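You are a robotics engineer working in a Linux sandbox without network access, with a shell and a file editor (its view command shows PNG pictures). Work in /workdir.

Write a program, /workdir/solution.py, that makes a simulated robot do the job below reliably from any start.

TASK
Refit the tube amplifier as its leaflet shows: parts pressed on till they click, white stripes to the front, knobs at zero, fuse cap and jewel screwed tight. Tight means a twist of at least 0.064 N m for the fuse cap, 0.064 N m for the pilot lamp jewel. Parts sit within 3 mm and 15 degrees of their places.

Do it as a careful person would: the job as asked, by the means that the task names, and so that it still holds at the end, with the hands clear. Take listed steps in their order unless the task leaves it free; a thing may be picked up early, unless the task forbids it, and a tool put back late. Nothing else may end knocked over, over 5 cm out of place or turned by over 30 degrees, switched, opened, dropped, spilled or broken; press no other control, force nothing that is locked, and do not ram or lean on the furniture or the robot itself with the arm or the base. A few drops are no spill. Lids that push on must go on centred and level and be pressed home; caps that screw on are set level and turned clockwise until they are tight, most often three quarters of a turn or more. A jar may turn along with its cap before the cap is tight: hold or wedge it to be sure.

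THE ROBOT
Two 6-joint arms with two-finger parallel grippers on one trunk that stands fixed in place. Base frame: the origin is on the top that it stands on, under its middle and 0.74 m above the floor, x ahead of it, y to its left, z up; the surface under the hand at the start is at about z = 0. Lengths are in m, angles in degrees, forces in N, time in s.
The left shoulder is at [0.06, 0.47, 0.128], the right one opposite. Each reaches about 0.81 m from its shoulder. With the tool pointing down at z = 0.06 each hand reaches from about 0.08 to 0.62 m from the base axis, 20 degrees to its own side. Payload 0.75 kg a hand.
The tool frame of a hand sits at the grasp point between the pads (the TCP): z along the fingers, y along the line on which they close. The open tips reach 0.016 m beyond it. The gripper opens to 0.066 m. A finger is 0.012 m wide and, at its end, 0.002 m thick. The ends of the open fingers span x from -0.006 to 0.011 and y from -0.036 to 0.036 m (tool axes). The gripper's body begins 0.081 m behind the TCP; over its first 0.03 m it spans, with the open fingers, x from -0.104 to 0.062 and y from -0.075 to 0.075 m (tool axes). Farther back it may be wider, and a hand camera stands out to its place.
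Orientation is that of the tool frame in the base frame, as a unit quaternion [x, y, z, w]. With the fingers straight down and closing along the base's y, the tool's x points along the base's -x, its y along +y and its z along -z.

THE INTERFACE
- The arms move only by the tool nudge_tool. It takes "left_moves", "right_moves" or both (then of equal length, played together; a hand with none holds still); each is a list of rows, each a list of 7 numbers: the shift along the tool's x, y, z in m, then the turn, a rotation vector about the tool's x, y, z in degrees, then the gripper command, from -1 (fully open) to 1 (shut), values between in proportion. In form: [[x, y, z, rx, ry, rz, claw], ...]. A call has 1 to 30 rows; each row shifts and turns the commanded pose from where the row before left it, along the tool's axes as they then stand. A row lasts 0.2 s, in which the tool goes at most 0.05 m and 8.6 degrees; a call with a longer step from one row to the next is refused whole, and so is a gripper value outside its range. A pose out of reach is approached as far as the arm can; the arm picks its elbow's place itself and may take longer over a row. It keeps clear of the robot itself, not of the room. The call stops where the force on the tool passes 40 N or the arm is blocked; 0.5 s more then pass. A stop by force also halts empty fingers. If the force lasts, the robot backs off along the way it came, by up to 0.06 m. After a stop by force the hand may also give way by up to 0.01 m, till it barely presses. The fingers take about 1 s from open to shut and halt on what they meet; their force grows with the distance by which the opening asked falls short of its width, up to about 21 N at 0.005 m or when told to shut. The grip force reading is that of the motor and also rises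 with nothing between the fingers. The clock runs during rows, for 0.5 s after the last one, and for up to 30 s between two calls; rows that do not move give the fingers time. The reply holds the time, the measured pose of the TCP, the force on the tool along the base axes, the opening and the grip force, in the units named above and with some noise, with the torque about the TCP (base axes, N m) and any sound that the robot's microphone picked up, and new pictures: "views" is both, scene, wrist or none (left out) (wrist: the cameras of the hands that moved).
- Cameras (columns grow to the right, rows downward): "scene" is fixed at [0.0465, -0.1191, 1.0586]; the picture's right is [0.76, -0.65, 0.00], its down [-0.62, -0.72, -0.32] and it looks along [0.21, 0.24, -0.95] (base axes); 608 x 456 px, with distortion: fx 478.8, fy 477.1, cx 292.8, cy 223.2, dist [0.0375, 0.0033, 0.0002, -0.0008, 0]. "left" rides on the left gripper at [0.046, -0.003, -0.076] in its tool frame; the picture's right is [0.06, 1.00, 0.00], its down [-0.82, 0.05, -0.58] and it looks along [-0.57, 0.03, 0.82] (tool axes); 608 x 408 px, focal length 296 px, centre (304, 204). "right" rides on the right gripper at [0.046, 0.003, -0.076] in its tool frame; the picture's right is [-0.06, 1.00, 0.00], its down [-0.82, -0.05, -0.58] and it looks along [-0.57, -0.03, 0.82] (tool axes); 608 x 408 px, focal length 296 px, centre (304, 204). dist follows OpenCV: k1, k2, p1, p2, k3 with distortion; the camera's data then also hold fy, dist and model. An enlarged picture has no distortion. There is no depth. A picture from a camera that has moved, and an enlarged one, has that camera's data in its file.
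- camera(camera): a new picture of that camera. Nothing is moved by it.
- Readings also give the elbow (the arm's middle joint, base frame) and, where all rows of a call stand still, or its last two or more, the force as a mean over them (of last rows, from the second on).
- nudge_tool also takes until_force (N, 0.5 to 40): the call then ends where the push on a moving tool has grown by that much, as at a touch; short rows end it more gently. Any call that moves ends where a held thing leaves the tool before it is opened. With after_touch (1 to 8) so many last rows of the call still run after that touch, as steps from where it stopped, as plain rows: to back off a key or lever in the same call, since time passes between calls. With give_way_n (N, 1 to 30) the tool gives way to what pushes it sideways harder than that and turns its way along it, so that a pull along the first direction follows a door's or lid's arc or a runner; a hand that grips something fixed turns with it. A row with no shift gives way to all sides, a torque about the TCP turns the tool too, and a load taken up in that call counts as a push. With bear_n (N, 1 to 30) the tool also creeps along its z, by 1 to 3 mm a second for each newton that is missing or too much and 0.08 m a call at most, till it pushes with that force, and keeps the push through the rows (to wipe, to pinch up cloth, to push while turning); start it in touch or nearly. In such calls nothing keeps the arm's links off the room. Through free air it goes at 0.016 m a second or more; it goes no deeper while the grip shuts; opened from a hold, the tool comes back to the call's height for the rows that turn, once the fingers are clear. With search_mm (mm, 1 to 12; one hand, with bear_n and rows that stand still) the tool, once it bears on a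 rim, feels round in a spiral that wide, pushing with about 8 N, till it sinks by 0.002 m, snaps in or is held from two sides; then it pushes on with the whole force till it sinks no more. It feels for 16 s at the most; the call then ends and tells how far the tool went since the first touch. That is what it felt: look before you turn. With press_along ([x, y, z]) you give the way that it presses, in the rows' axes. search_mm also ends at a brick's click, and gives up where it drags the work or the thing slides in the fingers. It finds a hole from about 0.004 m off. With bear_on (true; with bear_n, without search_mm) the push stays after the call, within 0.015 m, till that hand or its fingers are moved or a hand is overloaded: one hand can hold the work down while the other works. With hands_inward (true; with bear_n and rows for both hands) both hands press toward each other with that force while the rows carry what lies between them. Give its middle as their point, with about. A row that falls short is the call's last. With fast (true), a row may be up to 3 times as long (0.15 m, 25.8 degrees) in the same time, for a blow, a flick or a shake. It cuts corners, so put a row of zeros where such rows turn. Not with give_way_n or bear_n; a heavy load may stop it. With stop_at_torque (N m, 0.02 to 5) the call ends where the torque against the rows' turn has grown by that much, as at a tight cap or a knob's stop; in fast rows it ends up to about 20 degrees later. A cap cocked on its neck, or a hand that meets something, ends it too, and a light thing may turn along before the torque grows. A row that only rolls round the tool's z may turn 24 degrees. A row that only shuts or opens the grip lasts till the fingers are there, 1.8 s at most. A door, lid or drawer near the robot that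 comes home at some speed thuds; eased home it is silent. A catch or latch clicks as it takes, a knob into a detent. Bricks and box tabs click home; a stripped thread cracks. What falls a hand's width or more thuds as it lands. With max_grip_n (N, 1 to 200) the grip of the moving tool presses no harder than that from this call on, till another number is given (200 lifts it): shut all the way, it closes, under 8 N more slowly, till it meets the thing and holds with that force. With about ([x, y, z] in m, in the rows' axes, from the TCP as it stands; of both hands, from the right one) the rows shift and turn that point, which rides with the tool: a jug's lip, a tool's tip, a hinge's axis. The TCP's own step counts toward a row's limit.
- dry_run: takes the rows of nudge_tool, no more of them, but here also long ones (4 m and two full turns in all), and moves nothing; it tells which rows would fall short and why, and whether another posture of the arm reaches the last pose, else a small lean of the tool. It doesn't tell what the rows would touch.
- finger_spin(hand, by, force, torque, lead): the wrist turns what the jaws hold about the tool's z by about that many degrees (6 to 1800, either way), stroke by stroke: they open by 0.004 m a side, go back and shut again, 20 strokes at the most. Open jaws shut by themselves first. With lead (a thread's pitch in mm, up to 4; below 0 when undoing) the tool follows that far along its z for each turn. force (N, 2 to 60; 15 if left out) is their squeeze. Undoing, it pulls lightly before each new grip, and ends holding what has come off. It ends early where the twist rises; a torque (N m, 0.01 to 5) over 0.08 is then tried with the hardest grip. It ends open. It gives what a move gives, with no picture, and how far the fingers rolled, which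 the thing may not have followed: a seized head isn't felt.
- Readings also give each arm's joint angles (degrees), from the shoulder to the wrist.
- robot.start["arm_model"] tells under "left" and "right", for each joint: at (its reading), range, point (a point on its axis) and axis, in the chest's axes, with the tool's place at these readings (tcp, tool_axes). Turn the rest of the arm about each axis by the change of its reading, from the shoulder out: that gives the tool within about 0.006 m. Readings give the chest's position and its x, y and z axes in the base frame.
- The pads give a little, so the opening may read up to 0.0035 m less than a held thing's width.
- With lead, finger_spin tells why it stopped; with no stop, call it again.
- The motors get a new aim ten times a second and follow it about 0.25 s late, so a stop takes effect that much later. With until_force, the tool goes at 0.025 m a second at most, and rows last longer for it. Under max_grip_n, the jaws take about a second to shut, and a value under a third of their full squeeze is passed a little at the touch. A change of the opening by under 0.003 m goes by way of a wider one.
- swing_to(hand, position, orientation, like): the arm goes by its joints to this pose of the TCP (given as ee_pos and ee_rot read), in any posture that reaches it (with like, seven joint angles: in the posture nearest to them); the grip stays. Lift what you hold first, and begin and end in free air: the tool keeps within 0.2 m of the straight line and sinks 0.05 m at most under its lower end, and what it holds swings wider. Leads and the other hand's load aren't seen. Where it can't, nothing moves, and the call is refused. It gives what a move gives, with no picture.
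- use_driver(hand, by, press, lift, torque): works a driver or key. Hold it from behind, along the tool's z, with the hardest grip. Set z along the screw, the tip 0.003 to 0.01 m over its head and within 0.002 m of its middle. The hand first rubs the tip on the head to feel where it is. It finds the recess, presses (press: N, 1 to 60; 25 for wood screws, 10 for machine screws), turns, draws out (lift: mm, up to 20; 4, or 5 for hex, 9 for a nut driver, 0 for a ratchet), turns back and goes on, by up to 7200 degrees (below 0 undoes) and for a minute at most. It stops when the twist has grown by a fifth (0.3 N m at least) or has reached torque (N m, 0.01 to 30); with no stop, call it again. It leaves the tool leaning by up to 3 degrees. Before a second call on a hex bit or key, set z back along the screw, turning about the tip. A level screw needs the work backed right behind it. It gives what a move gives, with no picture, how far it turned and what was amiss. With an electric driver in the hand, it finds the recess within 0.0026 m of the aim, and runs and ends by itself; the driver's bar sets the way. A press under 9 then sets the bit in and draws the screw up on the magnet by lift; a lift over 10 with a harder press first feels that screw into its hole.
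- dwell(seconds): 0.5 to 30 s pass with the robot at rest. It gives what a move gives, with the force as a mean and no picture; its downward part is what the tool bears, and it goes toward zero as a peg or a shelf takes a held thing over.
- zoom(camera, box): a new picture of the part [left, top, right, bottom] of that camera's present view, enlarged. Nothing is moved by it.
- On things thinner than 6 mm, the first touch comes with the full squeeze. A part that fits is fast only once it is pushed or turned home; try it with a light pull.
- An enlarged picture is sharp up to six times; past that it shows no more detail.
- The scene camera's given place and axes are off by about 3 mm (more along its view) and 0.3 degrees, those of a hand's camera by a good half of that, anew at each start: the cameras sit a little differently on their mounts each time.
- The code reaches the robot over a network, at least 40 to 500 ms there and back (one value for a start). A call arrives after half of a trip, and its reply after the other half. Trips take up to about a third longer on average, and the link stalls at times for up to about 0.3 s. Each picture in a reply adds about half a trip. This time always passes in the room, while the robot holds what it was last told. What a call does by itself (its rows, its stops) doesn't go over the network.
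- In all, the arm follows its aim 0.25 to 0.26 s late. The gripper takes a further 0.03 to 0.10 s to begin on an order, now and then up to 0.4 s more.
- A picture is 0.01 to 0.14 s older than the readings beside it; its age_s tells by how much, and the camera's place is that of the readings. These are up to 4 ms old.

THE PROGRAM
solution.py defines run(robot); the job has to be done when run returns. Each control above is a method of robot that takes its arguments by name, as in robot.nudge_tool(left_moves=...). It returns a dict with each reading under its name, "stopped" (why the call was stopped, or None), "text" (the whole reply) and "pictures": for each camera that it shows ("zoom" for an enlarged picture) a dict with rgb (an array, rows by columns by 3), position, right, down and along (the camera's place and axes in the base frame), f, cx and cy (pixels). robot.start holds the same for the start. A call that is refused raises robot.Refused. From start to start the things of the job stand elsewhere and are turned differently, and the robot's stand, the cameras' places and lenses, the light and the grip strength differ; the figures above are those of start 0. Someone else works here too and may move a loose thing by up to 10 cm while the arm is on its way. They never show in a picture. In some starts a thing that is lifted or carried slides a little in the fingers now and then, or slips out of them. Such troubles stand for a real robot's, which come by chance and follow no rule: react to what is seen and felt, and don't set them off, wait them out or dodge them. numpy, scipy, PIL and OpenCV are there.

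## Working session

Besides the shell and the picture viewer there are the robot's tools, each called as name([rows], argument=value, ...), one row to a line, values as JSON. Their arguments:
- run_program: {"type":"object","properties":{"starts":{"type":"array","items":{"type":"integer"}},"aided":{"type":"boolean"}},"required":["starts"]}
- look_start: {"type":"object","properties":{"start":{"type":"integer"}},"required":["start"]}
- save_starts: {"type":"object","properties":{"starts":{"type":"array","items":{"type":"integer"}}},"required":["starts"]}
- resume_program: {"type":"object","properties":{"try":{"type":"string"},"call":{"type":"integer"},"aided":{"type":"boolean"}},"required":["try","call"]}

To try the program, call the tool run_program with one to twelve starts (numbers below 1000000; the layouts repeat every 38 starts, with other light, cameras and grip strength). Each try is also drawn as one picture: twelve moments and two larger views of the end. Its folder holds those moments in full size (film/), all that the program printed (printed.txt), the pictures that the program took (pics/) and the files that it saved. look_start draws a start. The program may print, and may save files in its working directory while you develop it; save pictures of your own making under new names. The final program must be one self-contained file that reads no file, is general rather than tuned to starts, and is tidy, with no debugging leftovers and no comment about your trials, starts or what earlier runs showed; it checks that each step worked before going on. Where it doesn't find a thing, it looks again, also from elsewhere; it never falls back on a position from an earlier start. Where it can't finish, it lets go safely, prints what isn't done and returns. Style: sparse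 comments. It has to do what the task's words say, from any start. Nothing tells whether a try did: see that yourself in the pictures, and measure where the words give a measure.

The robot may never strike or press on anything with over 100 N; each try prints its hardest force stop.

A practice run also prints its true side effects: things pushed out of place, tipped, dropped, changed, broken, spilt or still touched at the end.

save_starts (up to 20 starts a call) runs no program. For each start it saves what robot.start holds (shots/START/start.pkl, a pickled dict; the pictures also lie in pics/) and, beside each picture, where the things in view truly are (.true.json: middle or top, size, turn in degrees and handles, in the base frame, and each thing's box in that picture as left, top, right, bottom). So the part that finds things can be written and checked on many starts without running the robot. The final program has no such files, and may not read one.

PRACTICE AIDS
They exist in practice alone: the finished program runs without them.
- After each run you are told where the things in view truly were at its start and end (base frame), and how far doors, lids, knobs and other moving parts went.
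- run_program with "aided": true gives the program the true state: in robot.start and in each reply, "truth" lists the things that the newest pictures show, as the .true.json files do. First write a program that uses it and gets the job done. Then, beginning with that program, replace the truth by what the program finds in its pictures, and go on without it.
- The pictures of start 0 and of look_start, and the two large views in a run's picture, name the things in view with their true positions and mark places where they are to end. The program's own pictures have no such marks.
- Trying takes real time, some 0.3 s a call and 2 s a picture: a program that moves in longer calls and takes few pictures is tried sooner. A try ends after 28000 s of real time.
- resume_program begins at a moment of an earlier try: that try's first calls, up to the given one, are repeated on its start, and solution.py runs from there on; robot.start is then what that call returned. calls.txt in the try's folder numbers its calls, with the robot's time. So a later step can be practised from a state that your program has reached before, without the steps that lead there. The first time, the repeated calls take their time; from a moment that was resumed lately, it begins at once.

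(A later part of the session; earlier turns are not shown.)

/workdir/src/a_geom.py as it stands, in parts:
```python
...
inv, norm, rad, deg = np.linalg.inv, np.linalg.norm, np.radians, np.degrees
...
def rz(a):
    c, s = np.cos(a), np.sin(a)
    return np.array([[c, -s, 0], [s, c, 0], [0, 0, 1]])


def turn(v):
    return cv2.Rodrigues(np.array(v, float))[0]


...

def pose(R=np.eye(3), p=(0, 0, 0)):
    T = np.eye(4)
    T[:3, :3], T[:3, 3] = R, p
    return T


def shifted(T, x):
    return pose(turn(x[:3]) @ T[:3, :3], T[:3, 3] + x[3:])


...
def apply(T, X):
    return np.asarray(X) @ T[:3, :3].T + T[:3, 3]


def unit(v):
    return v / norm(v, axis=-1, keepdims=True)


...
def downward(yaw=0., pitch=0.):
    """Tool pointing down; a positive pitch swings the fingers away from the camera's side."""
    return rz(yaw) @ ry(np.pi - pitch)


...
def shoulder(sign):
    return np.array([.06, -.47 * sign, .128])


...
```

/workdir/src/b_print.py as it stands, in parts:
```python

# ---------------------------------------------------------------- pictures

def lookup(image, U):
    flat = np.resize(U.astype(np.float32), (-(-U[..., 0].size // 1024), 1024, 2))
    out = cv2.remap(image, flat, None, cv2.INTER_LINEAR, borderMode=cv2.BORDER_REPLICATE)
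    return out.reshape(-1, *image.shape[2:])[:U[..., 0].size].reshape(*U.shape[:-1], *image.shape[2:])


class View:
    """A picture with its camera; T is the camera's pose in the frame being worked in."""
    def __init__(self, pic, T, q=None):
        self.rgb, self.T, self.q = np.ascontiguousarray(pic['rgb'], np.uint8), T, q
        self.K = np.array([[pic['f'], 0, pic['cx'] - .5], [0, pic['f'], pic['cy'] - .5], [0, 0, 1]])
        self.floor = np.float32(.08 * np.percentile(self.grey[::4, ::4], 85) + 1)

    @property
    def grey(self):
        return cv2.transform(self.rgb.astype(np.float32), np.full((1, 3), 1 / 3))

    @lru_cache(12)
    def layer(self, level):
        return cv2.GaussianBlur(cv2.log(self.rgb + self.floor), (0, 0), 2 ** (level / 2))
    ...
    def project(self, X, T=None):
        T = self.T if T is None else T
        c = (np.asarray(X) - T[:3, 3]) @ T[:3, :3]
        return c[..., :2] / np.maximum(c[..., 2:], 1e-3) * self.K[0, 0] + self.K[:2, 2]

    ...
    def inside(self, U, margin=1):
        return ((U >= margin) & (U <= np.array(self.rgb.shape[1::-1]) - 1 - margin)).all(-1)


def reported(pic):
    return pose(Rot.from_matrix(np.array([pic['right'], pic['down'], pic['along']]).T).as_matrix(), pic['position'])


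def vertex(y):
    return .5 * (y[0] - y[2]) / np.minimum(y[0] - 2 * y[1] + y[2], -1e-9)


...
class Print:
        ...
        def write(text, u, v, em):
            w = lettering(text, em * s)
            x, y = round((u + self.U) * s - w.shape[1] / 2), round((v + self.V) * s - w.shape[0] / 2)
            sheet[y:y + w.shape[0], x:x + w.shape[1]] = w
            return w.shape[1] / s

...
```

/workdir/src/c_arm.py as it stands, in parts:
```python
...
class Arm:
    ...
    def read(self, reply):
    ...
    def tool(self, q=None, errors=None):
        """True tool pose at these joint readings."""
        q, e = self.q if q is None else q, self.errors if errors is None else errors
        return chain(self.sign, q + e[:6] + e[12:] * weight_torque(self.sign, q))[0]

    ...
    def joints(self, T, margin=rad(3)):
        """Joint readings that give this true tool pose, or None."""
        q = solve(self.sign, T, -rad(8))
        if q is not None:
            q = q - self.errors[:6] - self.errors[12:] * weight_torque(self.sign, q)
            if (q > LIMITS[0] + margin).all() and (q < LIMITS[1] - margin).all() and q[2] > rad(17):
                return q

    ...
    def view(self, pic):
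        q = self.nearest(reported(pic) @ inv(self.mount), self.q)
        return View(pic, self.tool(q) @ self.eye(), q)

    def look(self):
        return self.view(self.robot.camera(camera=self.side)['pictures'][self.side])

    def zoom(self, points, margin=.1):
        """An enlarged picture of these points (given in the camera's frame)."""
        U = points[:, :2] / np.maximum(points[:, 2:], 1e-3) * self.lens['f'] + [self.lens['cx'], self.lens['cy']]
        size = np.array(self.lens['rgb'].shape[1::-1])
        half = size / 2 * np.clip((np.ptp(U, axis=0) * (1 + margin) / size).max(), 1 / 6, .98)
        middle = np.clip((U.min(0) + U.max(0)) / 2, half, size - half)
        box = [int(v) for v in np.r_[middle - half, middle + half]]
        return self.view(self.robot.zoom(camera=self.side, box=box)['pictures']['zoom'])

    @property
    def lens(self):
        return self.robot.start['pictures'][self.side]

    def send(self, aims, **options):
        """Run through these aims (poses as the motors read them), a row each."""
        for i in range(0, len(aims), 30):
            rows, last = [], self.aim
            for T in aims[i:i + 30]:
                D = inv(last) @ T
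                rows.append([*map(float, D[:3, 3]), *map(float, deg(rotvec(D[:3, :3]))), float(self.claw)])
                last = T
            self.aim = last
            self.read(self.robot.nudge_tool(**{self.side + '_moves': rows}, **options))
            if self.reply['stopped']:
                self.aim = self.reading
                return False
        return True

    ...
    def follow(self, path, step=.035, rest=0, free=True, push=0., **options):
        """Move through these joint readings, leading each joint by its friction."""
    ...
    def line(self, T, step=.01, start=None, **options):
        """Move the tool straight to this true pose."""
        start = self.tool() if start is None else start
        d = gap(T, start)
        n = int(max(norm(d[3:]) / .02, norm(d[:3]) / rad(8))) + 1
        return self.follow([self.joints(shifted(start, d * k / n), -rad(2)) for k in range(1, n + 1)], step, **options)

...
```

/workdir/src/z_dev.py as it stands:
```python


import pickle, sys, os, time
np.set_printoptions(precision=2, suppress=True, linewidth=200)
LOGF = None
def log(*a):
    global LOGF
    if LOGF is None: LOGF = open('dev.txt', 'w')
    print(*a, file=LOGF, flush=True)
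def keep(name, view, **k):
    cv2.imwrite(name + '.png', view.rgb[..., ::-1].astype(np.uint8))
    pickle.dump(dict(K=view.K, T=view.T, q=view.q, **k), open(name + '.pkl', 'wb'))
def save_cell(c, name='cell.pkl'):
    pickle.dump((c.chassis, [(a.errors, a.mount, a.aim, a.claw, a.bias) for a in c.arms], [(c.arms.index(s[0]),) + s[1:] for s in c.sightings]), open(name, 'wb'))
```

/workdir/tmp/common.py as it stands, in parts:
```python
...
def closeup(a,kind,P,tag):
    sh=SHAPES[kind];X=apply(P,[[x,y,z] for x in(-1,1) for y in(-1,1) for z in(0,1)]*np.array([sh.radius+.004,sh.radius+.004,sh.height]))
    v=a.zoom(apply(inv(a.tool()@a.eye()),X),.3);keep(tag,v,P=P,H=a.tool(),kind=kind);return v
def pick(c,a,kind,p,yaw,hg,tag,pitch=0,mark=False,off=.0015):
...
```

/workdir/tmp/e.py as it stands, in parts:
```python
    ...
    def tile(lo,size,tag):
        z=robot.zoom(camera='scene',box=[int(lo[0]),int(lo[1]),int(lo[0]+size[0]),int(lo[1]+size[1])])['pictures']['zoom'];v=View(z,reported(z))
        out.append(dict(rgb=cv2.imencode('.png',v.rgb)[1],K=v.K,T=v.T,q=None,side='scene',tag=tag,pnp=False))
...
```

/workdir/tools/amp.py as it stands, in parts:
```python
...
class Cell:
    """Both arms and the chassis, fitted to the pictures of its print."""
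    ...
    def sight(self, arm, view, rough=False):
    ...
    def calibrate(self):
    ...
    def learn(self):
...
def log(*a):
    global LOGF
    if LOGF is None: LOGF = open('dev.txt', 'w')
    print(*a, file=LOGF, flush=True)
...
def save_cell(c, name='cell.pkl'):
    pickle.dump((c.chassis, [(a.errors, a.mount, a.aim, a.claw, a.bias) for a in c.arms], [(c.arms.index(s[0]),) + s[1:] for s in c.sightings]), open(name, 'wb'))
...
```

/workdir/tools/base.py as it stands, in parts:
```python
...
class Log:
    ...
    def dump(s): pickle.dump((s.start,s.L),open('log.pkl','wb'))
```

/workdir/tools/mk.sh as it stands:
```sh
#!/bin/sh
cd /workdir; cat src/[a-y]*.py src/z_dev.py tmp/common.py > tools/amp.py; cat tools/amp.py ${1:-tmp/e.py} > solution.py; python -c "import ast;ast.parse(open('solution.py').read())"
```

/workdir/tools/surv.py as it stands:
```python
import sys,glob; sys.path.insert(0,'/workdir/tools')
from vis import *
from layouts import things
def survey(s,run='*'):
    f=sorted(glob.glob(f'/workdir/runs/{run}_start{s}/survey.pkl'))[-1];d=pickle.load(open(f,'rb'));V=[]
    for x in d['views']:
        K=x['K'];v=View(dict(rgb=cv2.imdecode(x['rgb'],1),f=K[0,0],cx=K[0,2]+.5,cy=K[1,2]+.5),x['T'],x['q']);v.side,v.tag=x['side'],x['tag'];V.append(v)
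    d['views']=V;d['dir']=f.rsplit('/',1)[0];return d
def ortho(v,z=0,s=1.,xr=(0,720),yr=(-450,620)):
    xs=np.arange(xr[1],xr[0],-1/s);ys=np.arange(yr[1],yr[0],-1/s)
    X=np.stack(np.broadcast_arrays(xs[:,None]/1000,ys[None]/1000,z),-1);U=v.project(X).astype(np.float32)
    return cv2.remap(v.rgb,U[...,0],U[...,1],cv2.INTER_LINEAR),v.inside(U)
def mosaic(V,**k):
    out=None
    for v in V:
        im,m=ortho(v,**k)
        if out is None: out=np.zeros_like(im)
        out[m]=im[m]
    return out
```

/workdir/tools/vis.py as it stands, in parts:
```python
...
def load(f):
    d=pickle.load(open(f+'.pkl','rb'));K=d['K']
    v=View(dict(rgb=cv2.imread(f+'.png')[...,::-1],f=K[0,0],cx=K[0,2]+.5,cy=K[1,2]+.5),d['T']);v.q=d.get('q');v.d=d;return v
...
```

View /workdir/tmp/a.png

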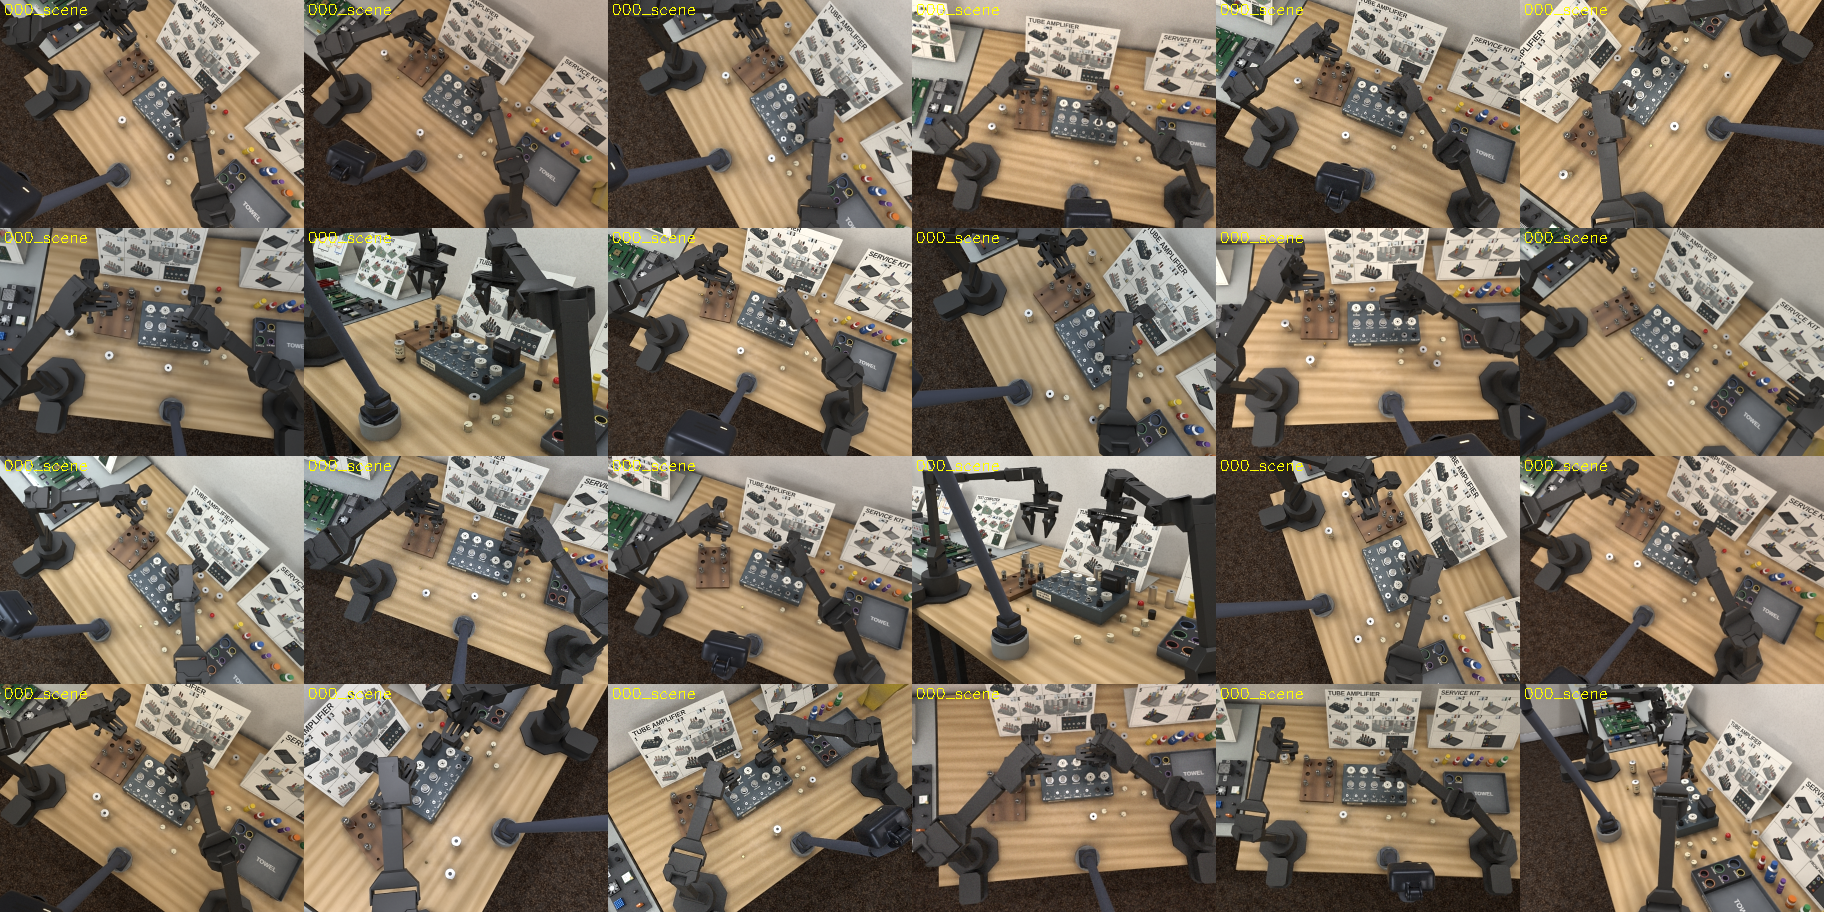

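```bash
cd /workdir && python - <<'EOF'
s=open('src/a_geom.py').read()
s=s.replace('''# ---------------------------------------------------------------- pictures
''','''# Sections of a finger (mm): height above the TCP, span along x, thickness.
FINGER = np.array([(-16, -3.5, 8.5, 2), (0, -9, 14, 10), (20, -16, 21, 20), (45, -25, 30, 27), (55, -18, 22, 27), (75, -18, 22, 27)])
BODY = [(-18, 22, 75, 75), (42, 64, 12, 72), (-34, 64, 22, 97), (-110, -34, 26, 97), (-35, 35, 35, 150), (-35, 35, 35, 190)]


def finger(opening, side):
    h = np.r_[-16:44:4., 45, 55, 65, 75]
    x0, x1, thick = (np.interp(h, FINGER[:, 0], column)[:, None] for column in FINGER[:, 1:].T)
    along, across = np.array([0, .25, .5, .75, 1, 0, .25, .5, .75, 1, 0, 1]), np.repeat([0, 1, .5], [5, 5, 2])
    return np.stack(np.broadcast_arrays(x0 + (x1 - x0) * along, side * (500 * opening + thick * across), -h[:, None]), -1).reshape(-1, 3) / 1000


@lru_cache(64)
def hand_points(opening):
    plates = [[(x, y, -h) for x in np.linspace(x0, x1, int((x1 - x0) / 10) + 2) for y in np.linspace(-w, w, int(w / 5) + 2)]
              for x0, x1, w, h in BODY]
    return np.concatenate([finger(opening, -1), finger(opening, 1), np.concatenate(plates) / 1000])


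# ---------------------------------------------------------------- pictures
''')
s=s.replace('''        self.floor = np.float32(.08 * np.percentile(self.grey[::4, ::4], 85) + 1)
''','''        self.floor = np.float32(.08 * np.percentile(self.grey[::4, ::4], 85) + 1)
        self.open = np.ones((len(self.rgb) // 4 + 1, self.rgb.shape[1] // 4 + 1), np.uint8)

    def cover(self, points):
        """Leave out what lies behind the hull of these points."""
        hull = cv2.convexHull(np.int32(np.clip(self.project(points), -1e4, 1e4) / 4))
        cv2.fillConvexPoly(self.open, hull, 0)
''')
s=s.replace('''        return ((U >= margin) & (U <= np.array(self.rgb.shape[1::-1]) - 1 - margin)).all(-1)
''','''        return ((U >= margin) & (U <= np.array(self.rgb.shape[1::-1]) - 1 - margin)).all(-1)

    def shows(self, U):
        return self.inside(U) & (lookup(self.open, U / 4) > 0)
''')
s=s.replace('''def pose(R''','''def swing(a, b):
    """The least turn that takes direction a to b."""
    axis = np.cross(a, b)
    return turn(axis * np.arctan2(norm(axis), a @ b) / (norm(axis) + 1e-12))


def pose(R''',1)
open('src/a_geom.py','w').write(s)
EOF
sh tools/mk.sh; cat > tmp/t.py <<'EOF'
import sys; sys.path.insert(0,'/workdir/tools')
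from surv import *
import types
d=survey(16)
V=[v for v in d['views'] if v.tag=='ring'][4:24:15]
o=[]
for v in V:
    k=0 if v.side=='left' else 1
    E=shifted(d['mounts'][k],d['errors'][k][6:12]);H=v.T@inv(E)
    for s in(-1,1): v.cover(apply(H,finger(.066,s)))
    im=v.rgb.copy();m=cv2.resize(v.open,None,fx=4,fy=4,interpolation=0)[:408,:608];im[m==0]=im[m==0]//2+[0,80,0];o.append(im[::-1,::-1,::-1])
st=pickle.load(open('shots/16/start.pkl','rb'));R=types.SimpleNamespace(start=st)
def vantage(arm,target,eye,yaw):
    ray=rz(yaw)@[np.sin(rad(13)),0,-np.cos(rad(13))]
    for _ in range(40):
        R=swing(ray,unit(target-eye))@downward(yaw);T=pose(R,eye-R@arm.mount[:3,3]);q=arm.joints(T,rad(8))
        if q is not None and T[0,3]<.52: return q
        eye=eye+.01*unit(np.r_[(shoulder(arm.sign)-eye)[:2],0])
xs=np.arange(720,0,-4)/1000;ys=np.arange(620,-450,-4)/1000
X=np.stack(np.broadcast_arrays(xs[:,None],ys[None],.015),-1);N=np.zeros(X.shape[:2])
for side,Y in(('left',(.42,.17)),('right',(-.28,-.07))):
    a=Arm(R,side)
    for j,y in enumerate(Y):
        for i,x in enumerate((.15,.27,.39,.5,.6)):
            yaw=rad(25*j)*a.sign;t=np.array([x,y,0]);eye=t+rz(yaw)@[-.075,0,.33]
            q=vantage(a,t,eye,yaw)
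            if q is None: print('none',side,x,y);continue
            H=a.tool(q);v=View(a.lens,H@a.eye());print(side,x,y,H[:3,3],deg(np.arccos(-H[2,2])).round(),deg(q).round())
            for s in(-1,1): v.cover(apply(H,finger(.066,s)))
            e=v.T[:3,3];top=X+(e-X)*((.056-.015)/(e[2]-.015));occ=(abs(top[...,0]-.34)<.093)&(abs(top[...,1]-.02)<.148)
            N+=v.shows(v.project(X))*~occ*(norm(X-e,axis=2)<.48)
im=cv2.applyColorMap(np.uint8(np.clip(N*32,0,255)),cv2.COLORMAP_JET);im=cv2.resize(im,None,fx=2.26,fy=2.26,interpolation=0)
for x in(.1,.3,.5,.65): cv2.line(im,(0,int((.72-x)*565)),(608,int((.72-x)*565)),(255,255,255))
for y in(.5,0,-.32): cv2.line(im,(int((.62-y)*565),0),(int((.62-y)*565),408),(255,255,255))
tile(o+[im],3)
EOF
python tmp/t.py
```

```text
Traceback (most recent call last):
  File "/workdir/tmp/t.py", line 10, in <module>
    for s in(-1,1): v.cover(apply(H,finger(.066,s)))
                    ^^^^^^^
AttributeError: 'View' object has no attribute 'cover'
```

View /workdir/tmp/a.png

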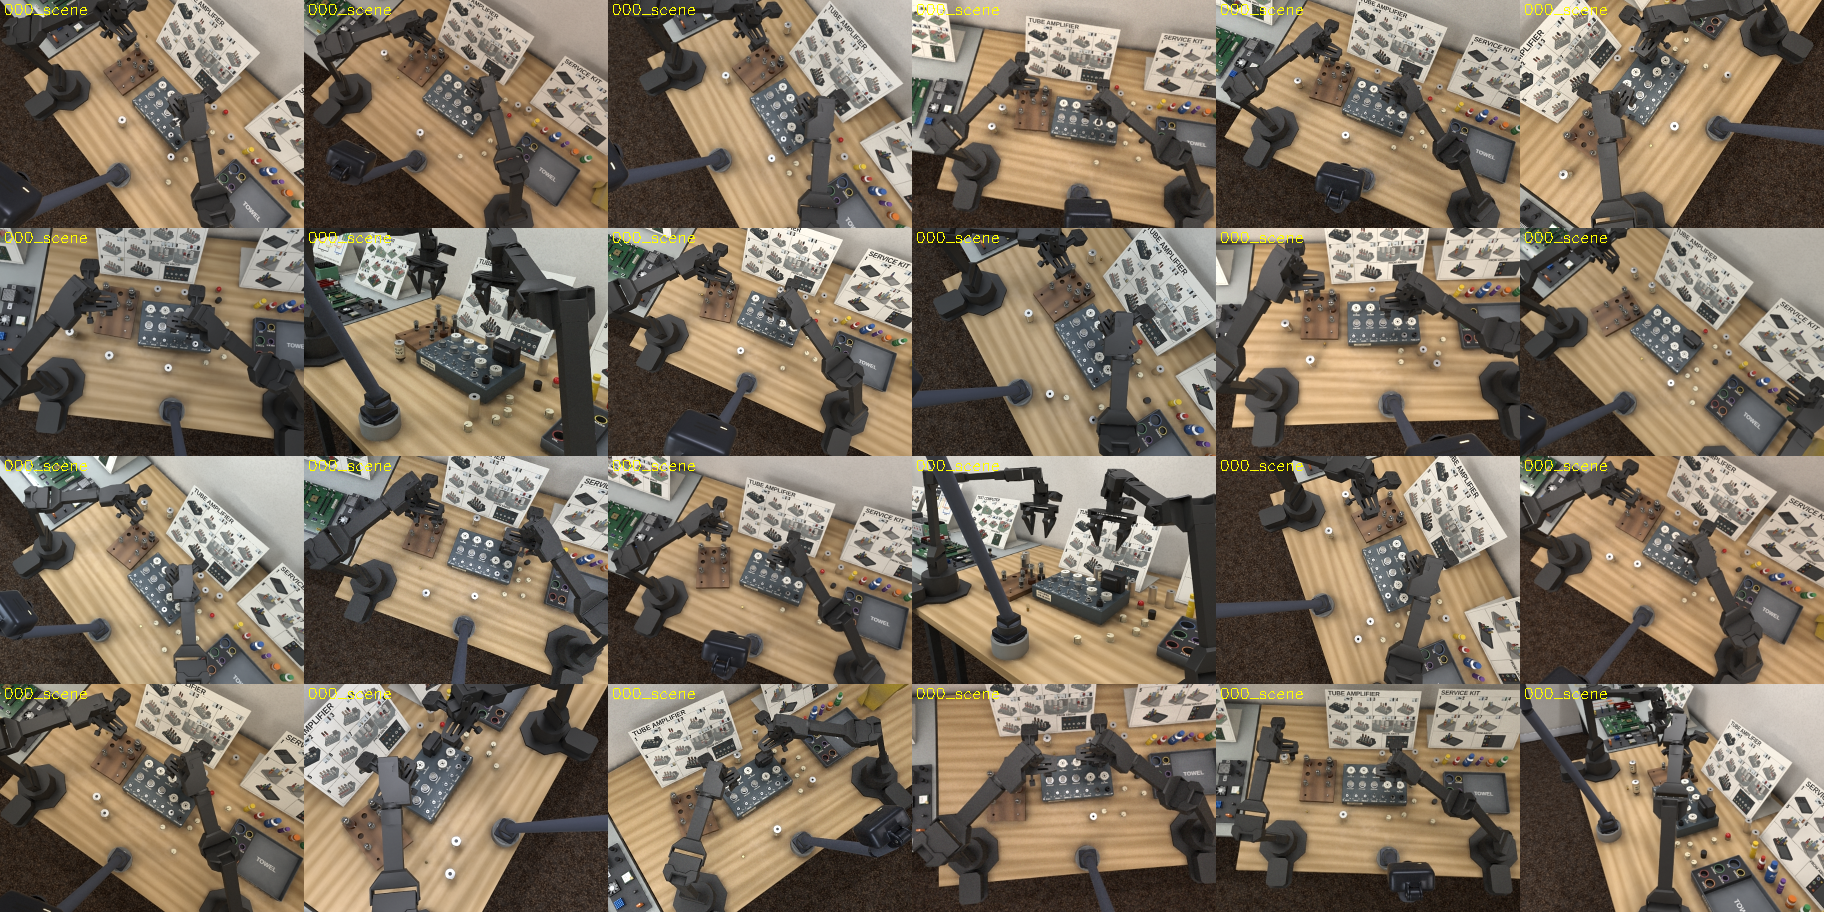

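```bash
cd /workdir && grep -n "class View\|# -----" src/*.py; python - <<'EOF'
s=open('/workdir/src/b_print.py').read()
s=s.replace('''# ---------------------------------------------------------------- pictures
''','''# Sections of a finger (mm): height above the TCP, span along x, thickness.
FINGER = np.array([(-16, -3.5, 8.5, 2), (0, -9, 14, 10), (20, -16, 21, 20), (45, -25, 30, 27), (55, -18, 22, 27), (75, -18, 22, 27)])
BODY = [(-18, 22, 75, 75), (42, 64, 12, 72), (-34, 64, 22, 97), (-110, -34, 26, 97), (-35, 35, 35, 150), (-35, 35, 35, 190)]


def finger(opening, side):
    h = np.r_[-16:44:4., 45, 55, 65, 75]
    x0, x1, thick = (np.interp(h, FINGER[:, 0], column)[:, None] for column in FINGER[:, 1:].T)
    along, across = np.array([0, .25, .5, .75, 1, 0, .25, .5, .75, 1, 0, 1]), np.repeat([0, 1, .5], [5, 5, 2])
    return np.stack(np.broadcast_arrays(x0 + (x1 - x0) * along, side * (500 * opening + thick * across), -h[:, None]), -1).reshape(-1, 3) / 1000


@lru_cache(64)
def hand_points(opening):
    plates = [[(x, y, -h) for x in np.linspace(x0, x1, int((x1 - x0) / 10) + 2) for y in np.linspace(-w, w, int(w / 5) + 2)]
              for x0, x1, w, h in BODY]
    return np.concatenate([finger(opening, -1), finger(opening, 1), np.concatenate(plates) / 1000])


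# ---------------------------------------------------------------- pictures
''')
s=s.replace('''        self.floor = np.float32(.08 * np.percentile(self.grey[::4, ::4], 85) + 1)
''','''        self.floor = np.float32(.08 * np.percentile(self.grey[::4, ::4], 85) + 1)
        self.open = np.ones((len(self.rgb) // 4 + 1, self.rgb.shape[1] // 4 + 1), np.uint8)

    def cover(self, points):
        """Leave out what lies behind the hull of these points."""
        hull = cv2.convexHull(np.int32(np.clip(self.project(points), -1e4, 1e4) / 4))
        cv2.fillConvexPoly(self.open, hull, 0)
''')
s=s.replace('''        return ((U >= margin) & (U <= np.array(self.rgb.shape[1::-1]) - 1 - margin)).all(-1)
''','''        return ((U >= margin) & (U <= np.array(self.rgb.shape[1::-1]) - 1 - margin)).all(-1)

    def shows(self, U):
        return self.inside(U) & (lookup(self.open, U / 4) > 0)
''')
open('/workdir/src/b_print.py','w').write(s)
EOF
grep -c "def swing" src/a_geom.py; sh tools/mk.sh; python tmp/t.py
```

```text
src/a_geom.py:84:# ---------------------------------------------------------------- arm geometry
src/b_print.py:3:# ---------------------------------------------------------------- pictures
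src/b_print.py:11:class View:
src/b_print.py:52:# ---------------------------------------------------------------- the chassis and its print
src/b_shape.py:3:# ---------------------------------------------------------------- shapes of the parts
src/c_arm.py:3:# ---------------------------------------------------------------- the arms
1
left 0.15 0.42 [0.12 0.42 0.25] 0.0 [ 37. -54. 124.   0. 109.  37.]
left 0.27 0.42 [0.24 0.42 0.25] 0.0 [ 14. -32. 115.   0.  98.  14.]
left 0.39 0.42 [0.36 0.42 0.25] 0.0 [  9. -10.  96.   0.  94.   9.]
left 0.5 0.42 [0.47 0.42 0.25] 0.0 [ 6. 11. 70.  0. 98.  6.]
left 0.6 0.42 [0.52 0.43 0.26] 11.0 [ 5. 13. 67.  0. 89.  5.]
left 0.15 0.17 [0.13 0.19 0.25] 0.0 [ 77. -12.  99.   0.  94.  52.]
left 0.27 0.17 [0.25 0.19 0.25] 0.0 [57. -3. 89.  0. 94. 32.]
left 0.39 0.17 [0.37 0.19 0.25] 0.0 [43. 12. 69.  0. 99. 18.]
left 0.5 0.17 [0.48 0.19 0.25] 0.0 [ 34.  38.  27.   0. 115.   9.]
left 0.6 0.17 [0.52 0.22 0.26] 12.0 [29. 29. 41.  0. 97.  4.]
right 0.15 -0.28 [ 0.12 -0.28  0.25] 0.0 [ 72. -30. 113.   0.  97.  72.]
right 0.27 -0.28 [ 0.24 -0.28  0.25] 0.0 [ 46. -19. 104.   0.  94.  46.]
right 0.39 -0.28 [ 0.36 -0.28  0.25] 0.0 [32. -1. 86.  0. 95. 32.]
right 0.5 -0.28 [ 0.47 -0.28  0.25] 0.0 [ 25.  20.  58.   0. 103.  25.]
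right 0.6 -0.28 [ 0.52 -0.3   0.26] 11.0 [20. 20. 57.  1. 93. 19.]
right 0.15 -0.07 [ 0.12 -0.09  0.25] 0.0 [81.  6. 77.  0. 97. 56.]
right 0.27 -0.07 [ 0.24 -0.09  0.25] 0.0 [ 64.  14.  66.   0. 100.  39.]
right 0.39 -0.07 [ 0.36 -0.09  0.25] 0.0 [ 52.  32.  38.   0. 110.  27.]
right 0.5 -0.07 [ 0.45 -0.11  0.26] 8.0 [ 43.  36.  29.   0. 107.  17.]
right 0.6 -0.07 [ 0.5  -0.14  0.27] 16.0 [37. 35. 30.  1. 98. 11.]
```

View /workdir/tmp/a.png

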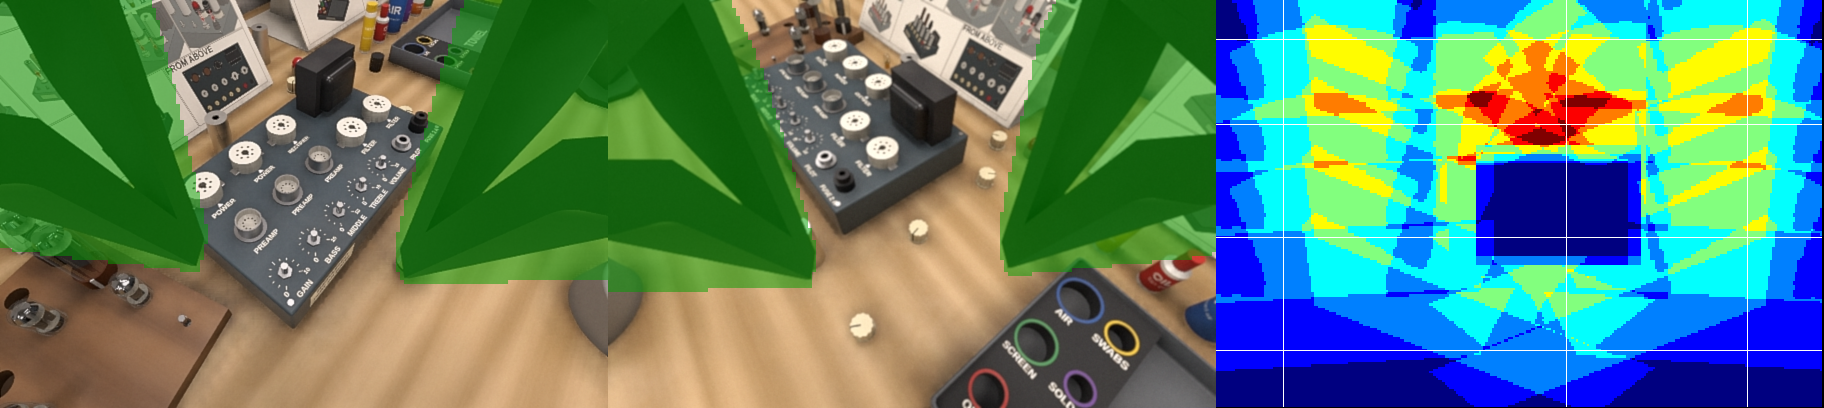

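```bash
cd /workdir && python - <<'EOF'
s=open('src/c_arm.py').read()
s=s.replace('''        return View(pic, self.tool(q) @ self.eye(), q)
''','''        view = View(pic, self.tool(q) @ self.eye(), q)
        for side in (-1, 1):
            view.cover(apply(self.tool(q), finger(self.width + .001, side)))
        return view
''')
a=s.index('    def zoom(self');b=s.index('    def send(')
s=s[:a]+'''    def zoom(self, points, margin=.1):
        return self.view(enlarge(self.robot, self.side, self.tool() @ self.eye(), points, margin))

    def vantage(self, target, yaw, height=.33):
        """Joint readings from which the camera has this point in the part of its picture that the fingers leave free."""
        ray = rz(yaw) @ [np.sin(rad(13)), 0, -np.cos(rad(13))]
        eye = target + ray * (height - target[2]) / ray[2]
        for _ in range(50):
            R = swing(ray, unit(target - eye)) @ downward(yaw)
            T = pose(R, eye - R @ self.mount[:3, 3])
            q = self.joints(T, rad(8))
            if q is not None and T[0, 3] < .52:
                return q
            eye[:2] += .01 * unit(shoulder(self.sign)[:2] + [.2, .1 * self.sign] - eye[:2])

'''+s[b:]
open('src/c_arm.py','w').write(s)
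s=open('src/b_print.py').read()
s=s.replace('''def vertex(y):''','''def enlarge(robot, camera, T, points, margin):
    """An enlarged picture of these points from a camera at pose T."""
    lens, c = robot.start['pictures'][camera], apply(inv(T), points)
    U = c[:, :2] / np.maximum(c[:, 2:], 1e-3) * lens['f'] + [lens['cx'], lens['cy']]
    size = np.array(lens['rgb'].shape[1::-1])
    half = size / 2 * np.clip((np.ptp(U, axis=0) * (1 + margin) / size).max(), 1 / 6, .98)
    middle = np.clip((U.min(0) + U.max(0)) / 2, half, size - half)
    return robot.zoom(camera=camera, box=[int(v) for v in np.r_[middle - half, middle + half]])['pictures']['zoom']


def corners(low, high):
    return np.array([[x, y, z] for x in (low[0], high[0]) for y in (low[1], high[1]) for z in (low[2], high[2])])


def vertex(y):''')
open('src/b_print.py','w').write(s)
s=open('tmp/common.py').read()
s=s.replace("v=a.zoom(apply(inv(a.tool()@a.eye()),X),.3)","v=a.zoom(X,.3)")
open('tmp/common.py','w').write(s)
EOF
cat > tmp/e.py <<'EOF'
def run(robot):
    t0=time.process_time();c=Cell(robot);V=[];sight=c.sight
    def spy(arm,view,rough=False):
        T=sight(arm,view,rough);V.append((arm,view,'learn' if rough else 'ring',T is not None));return T
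    c.sight=spy
    c.learn();log('learn',len(c.sightings),c.chassis[:2,3],deg(np.arctan2(c.chassis[1,0],c.chassis[0,0])),time.process_time()-t0)
    for a,Y in zip(c.arms,((.38,.17),(-.28,-.07))):
        for j,y in enumerate(Y):
            for x in (.13,.22,.31,.4,.5,.6)[::1-2*j]:
                q=a.vantage(np.array([x,y,0]),rad(25*j)*a.sign)
                if q is None: log('no reach',a.side,x,y);continue
                if not a.follow([q],rest=3): log('stopped',a.side,x,y,a.reply['stopped'])
                c.sight(a,a.look())
        a.follow([rad([-50,-45,105,0,85,0])])
    c.calibrate();log('all',len(c.sightings),time.process_time()-t0)
    out=[dict(rgb=cv2.imencode('.png',v.rgb)[1],K=v.K,T=a.tool(v.q)@a.eye(),q=v.q,side=a.side,tag=tag,pnp=ok) for a,v,tag,ok in V]
    S=reported(robot.start['pictures']['scene'])
    def tile(X,tag):
        z=enlarge(robot,'scene',S,X,0);v=View(z,reported(z))
        out.append(dict(rgb=cv2.imencode('.png',v.rgb)[1],K=v.K,T=v.T,q=None,side='scene',tag=tag,pnp=False))
    tile(apply(c.chassis,corners([-.095,-.15,0],[.095,.15,0])),'deck')
    for x in (.06,.27,.48):
        for y in (-.38,-.07,.24): tile(corners([x,y,0],[x+.21,y+.31,.05]),'tile')
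    pickle.dump(dict(chassis=c.chassis,views=out,errors=[a.errors for a in c.arms],mounts=[a.mount for a in c.arms]),open('survey.pkl','wb'));save_cell(c)
EOF
sh tools/mk.sh
```

```text
(no output)
```

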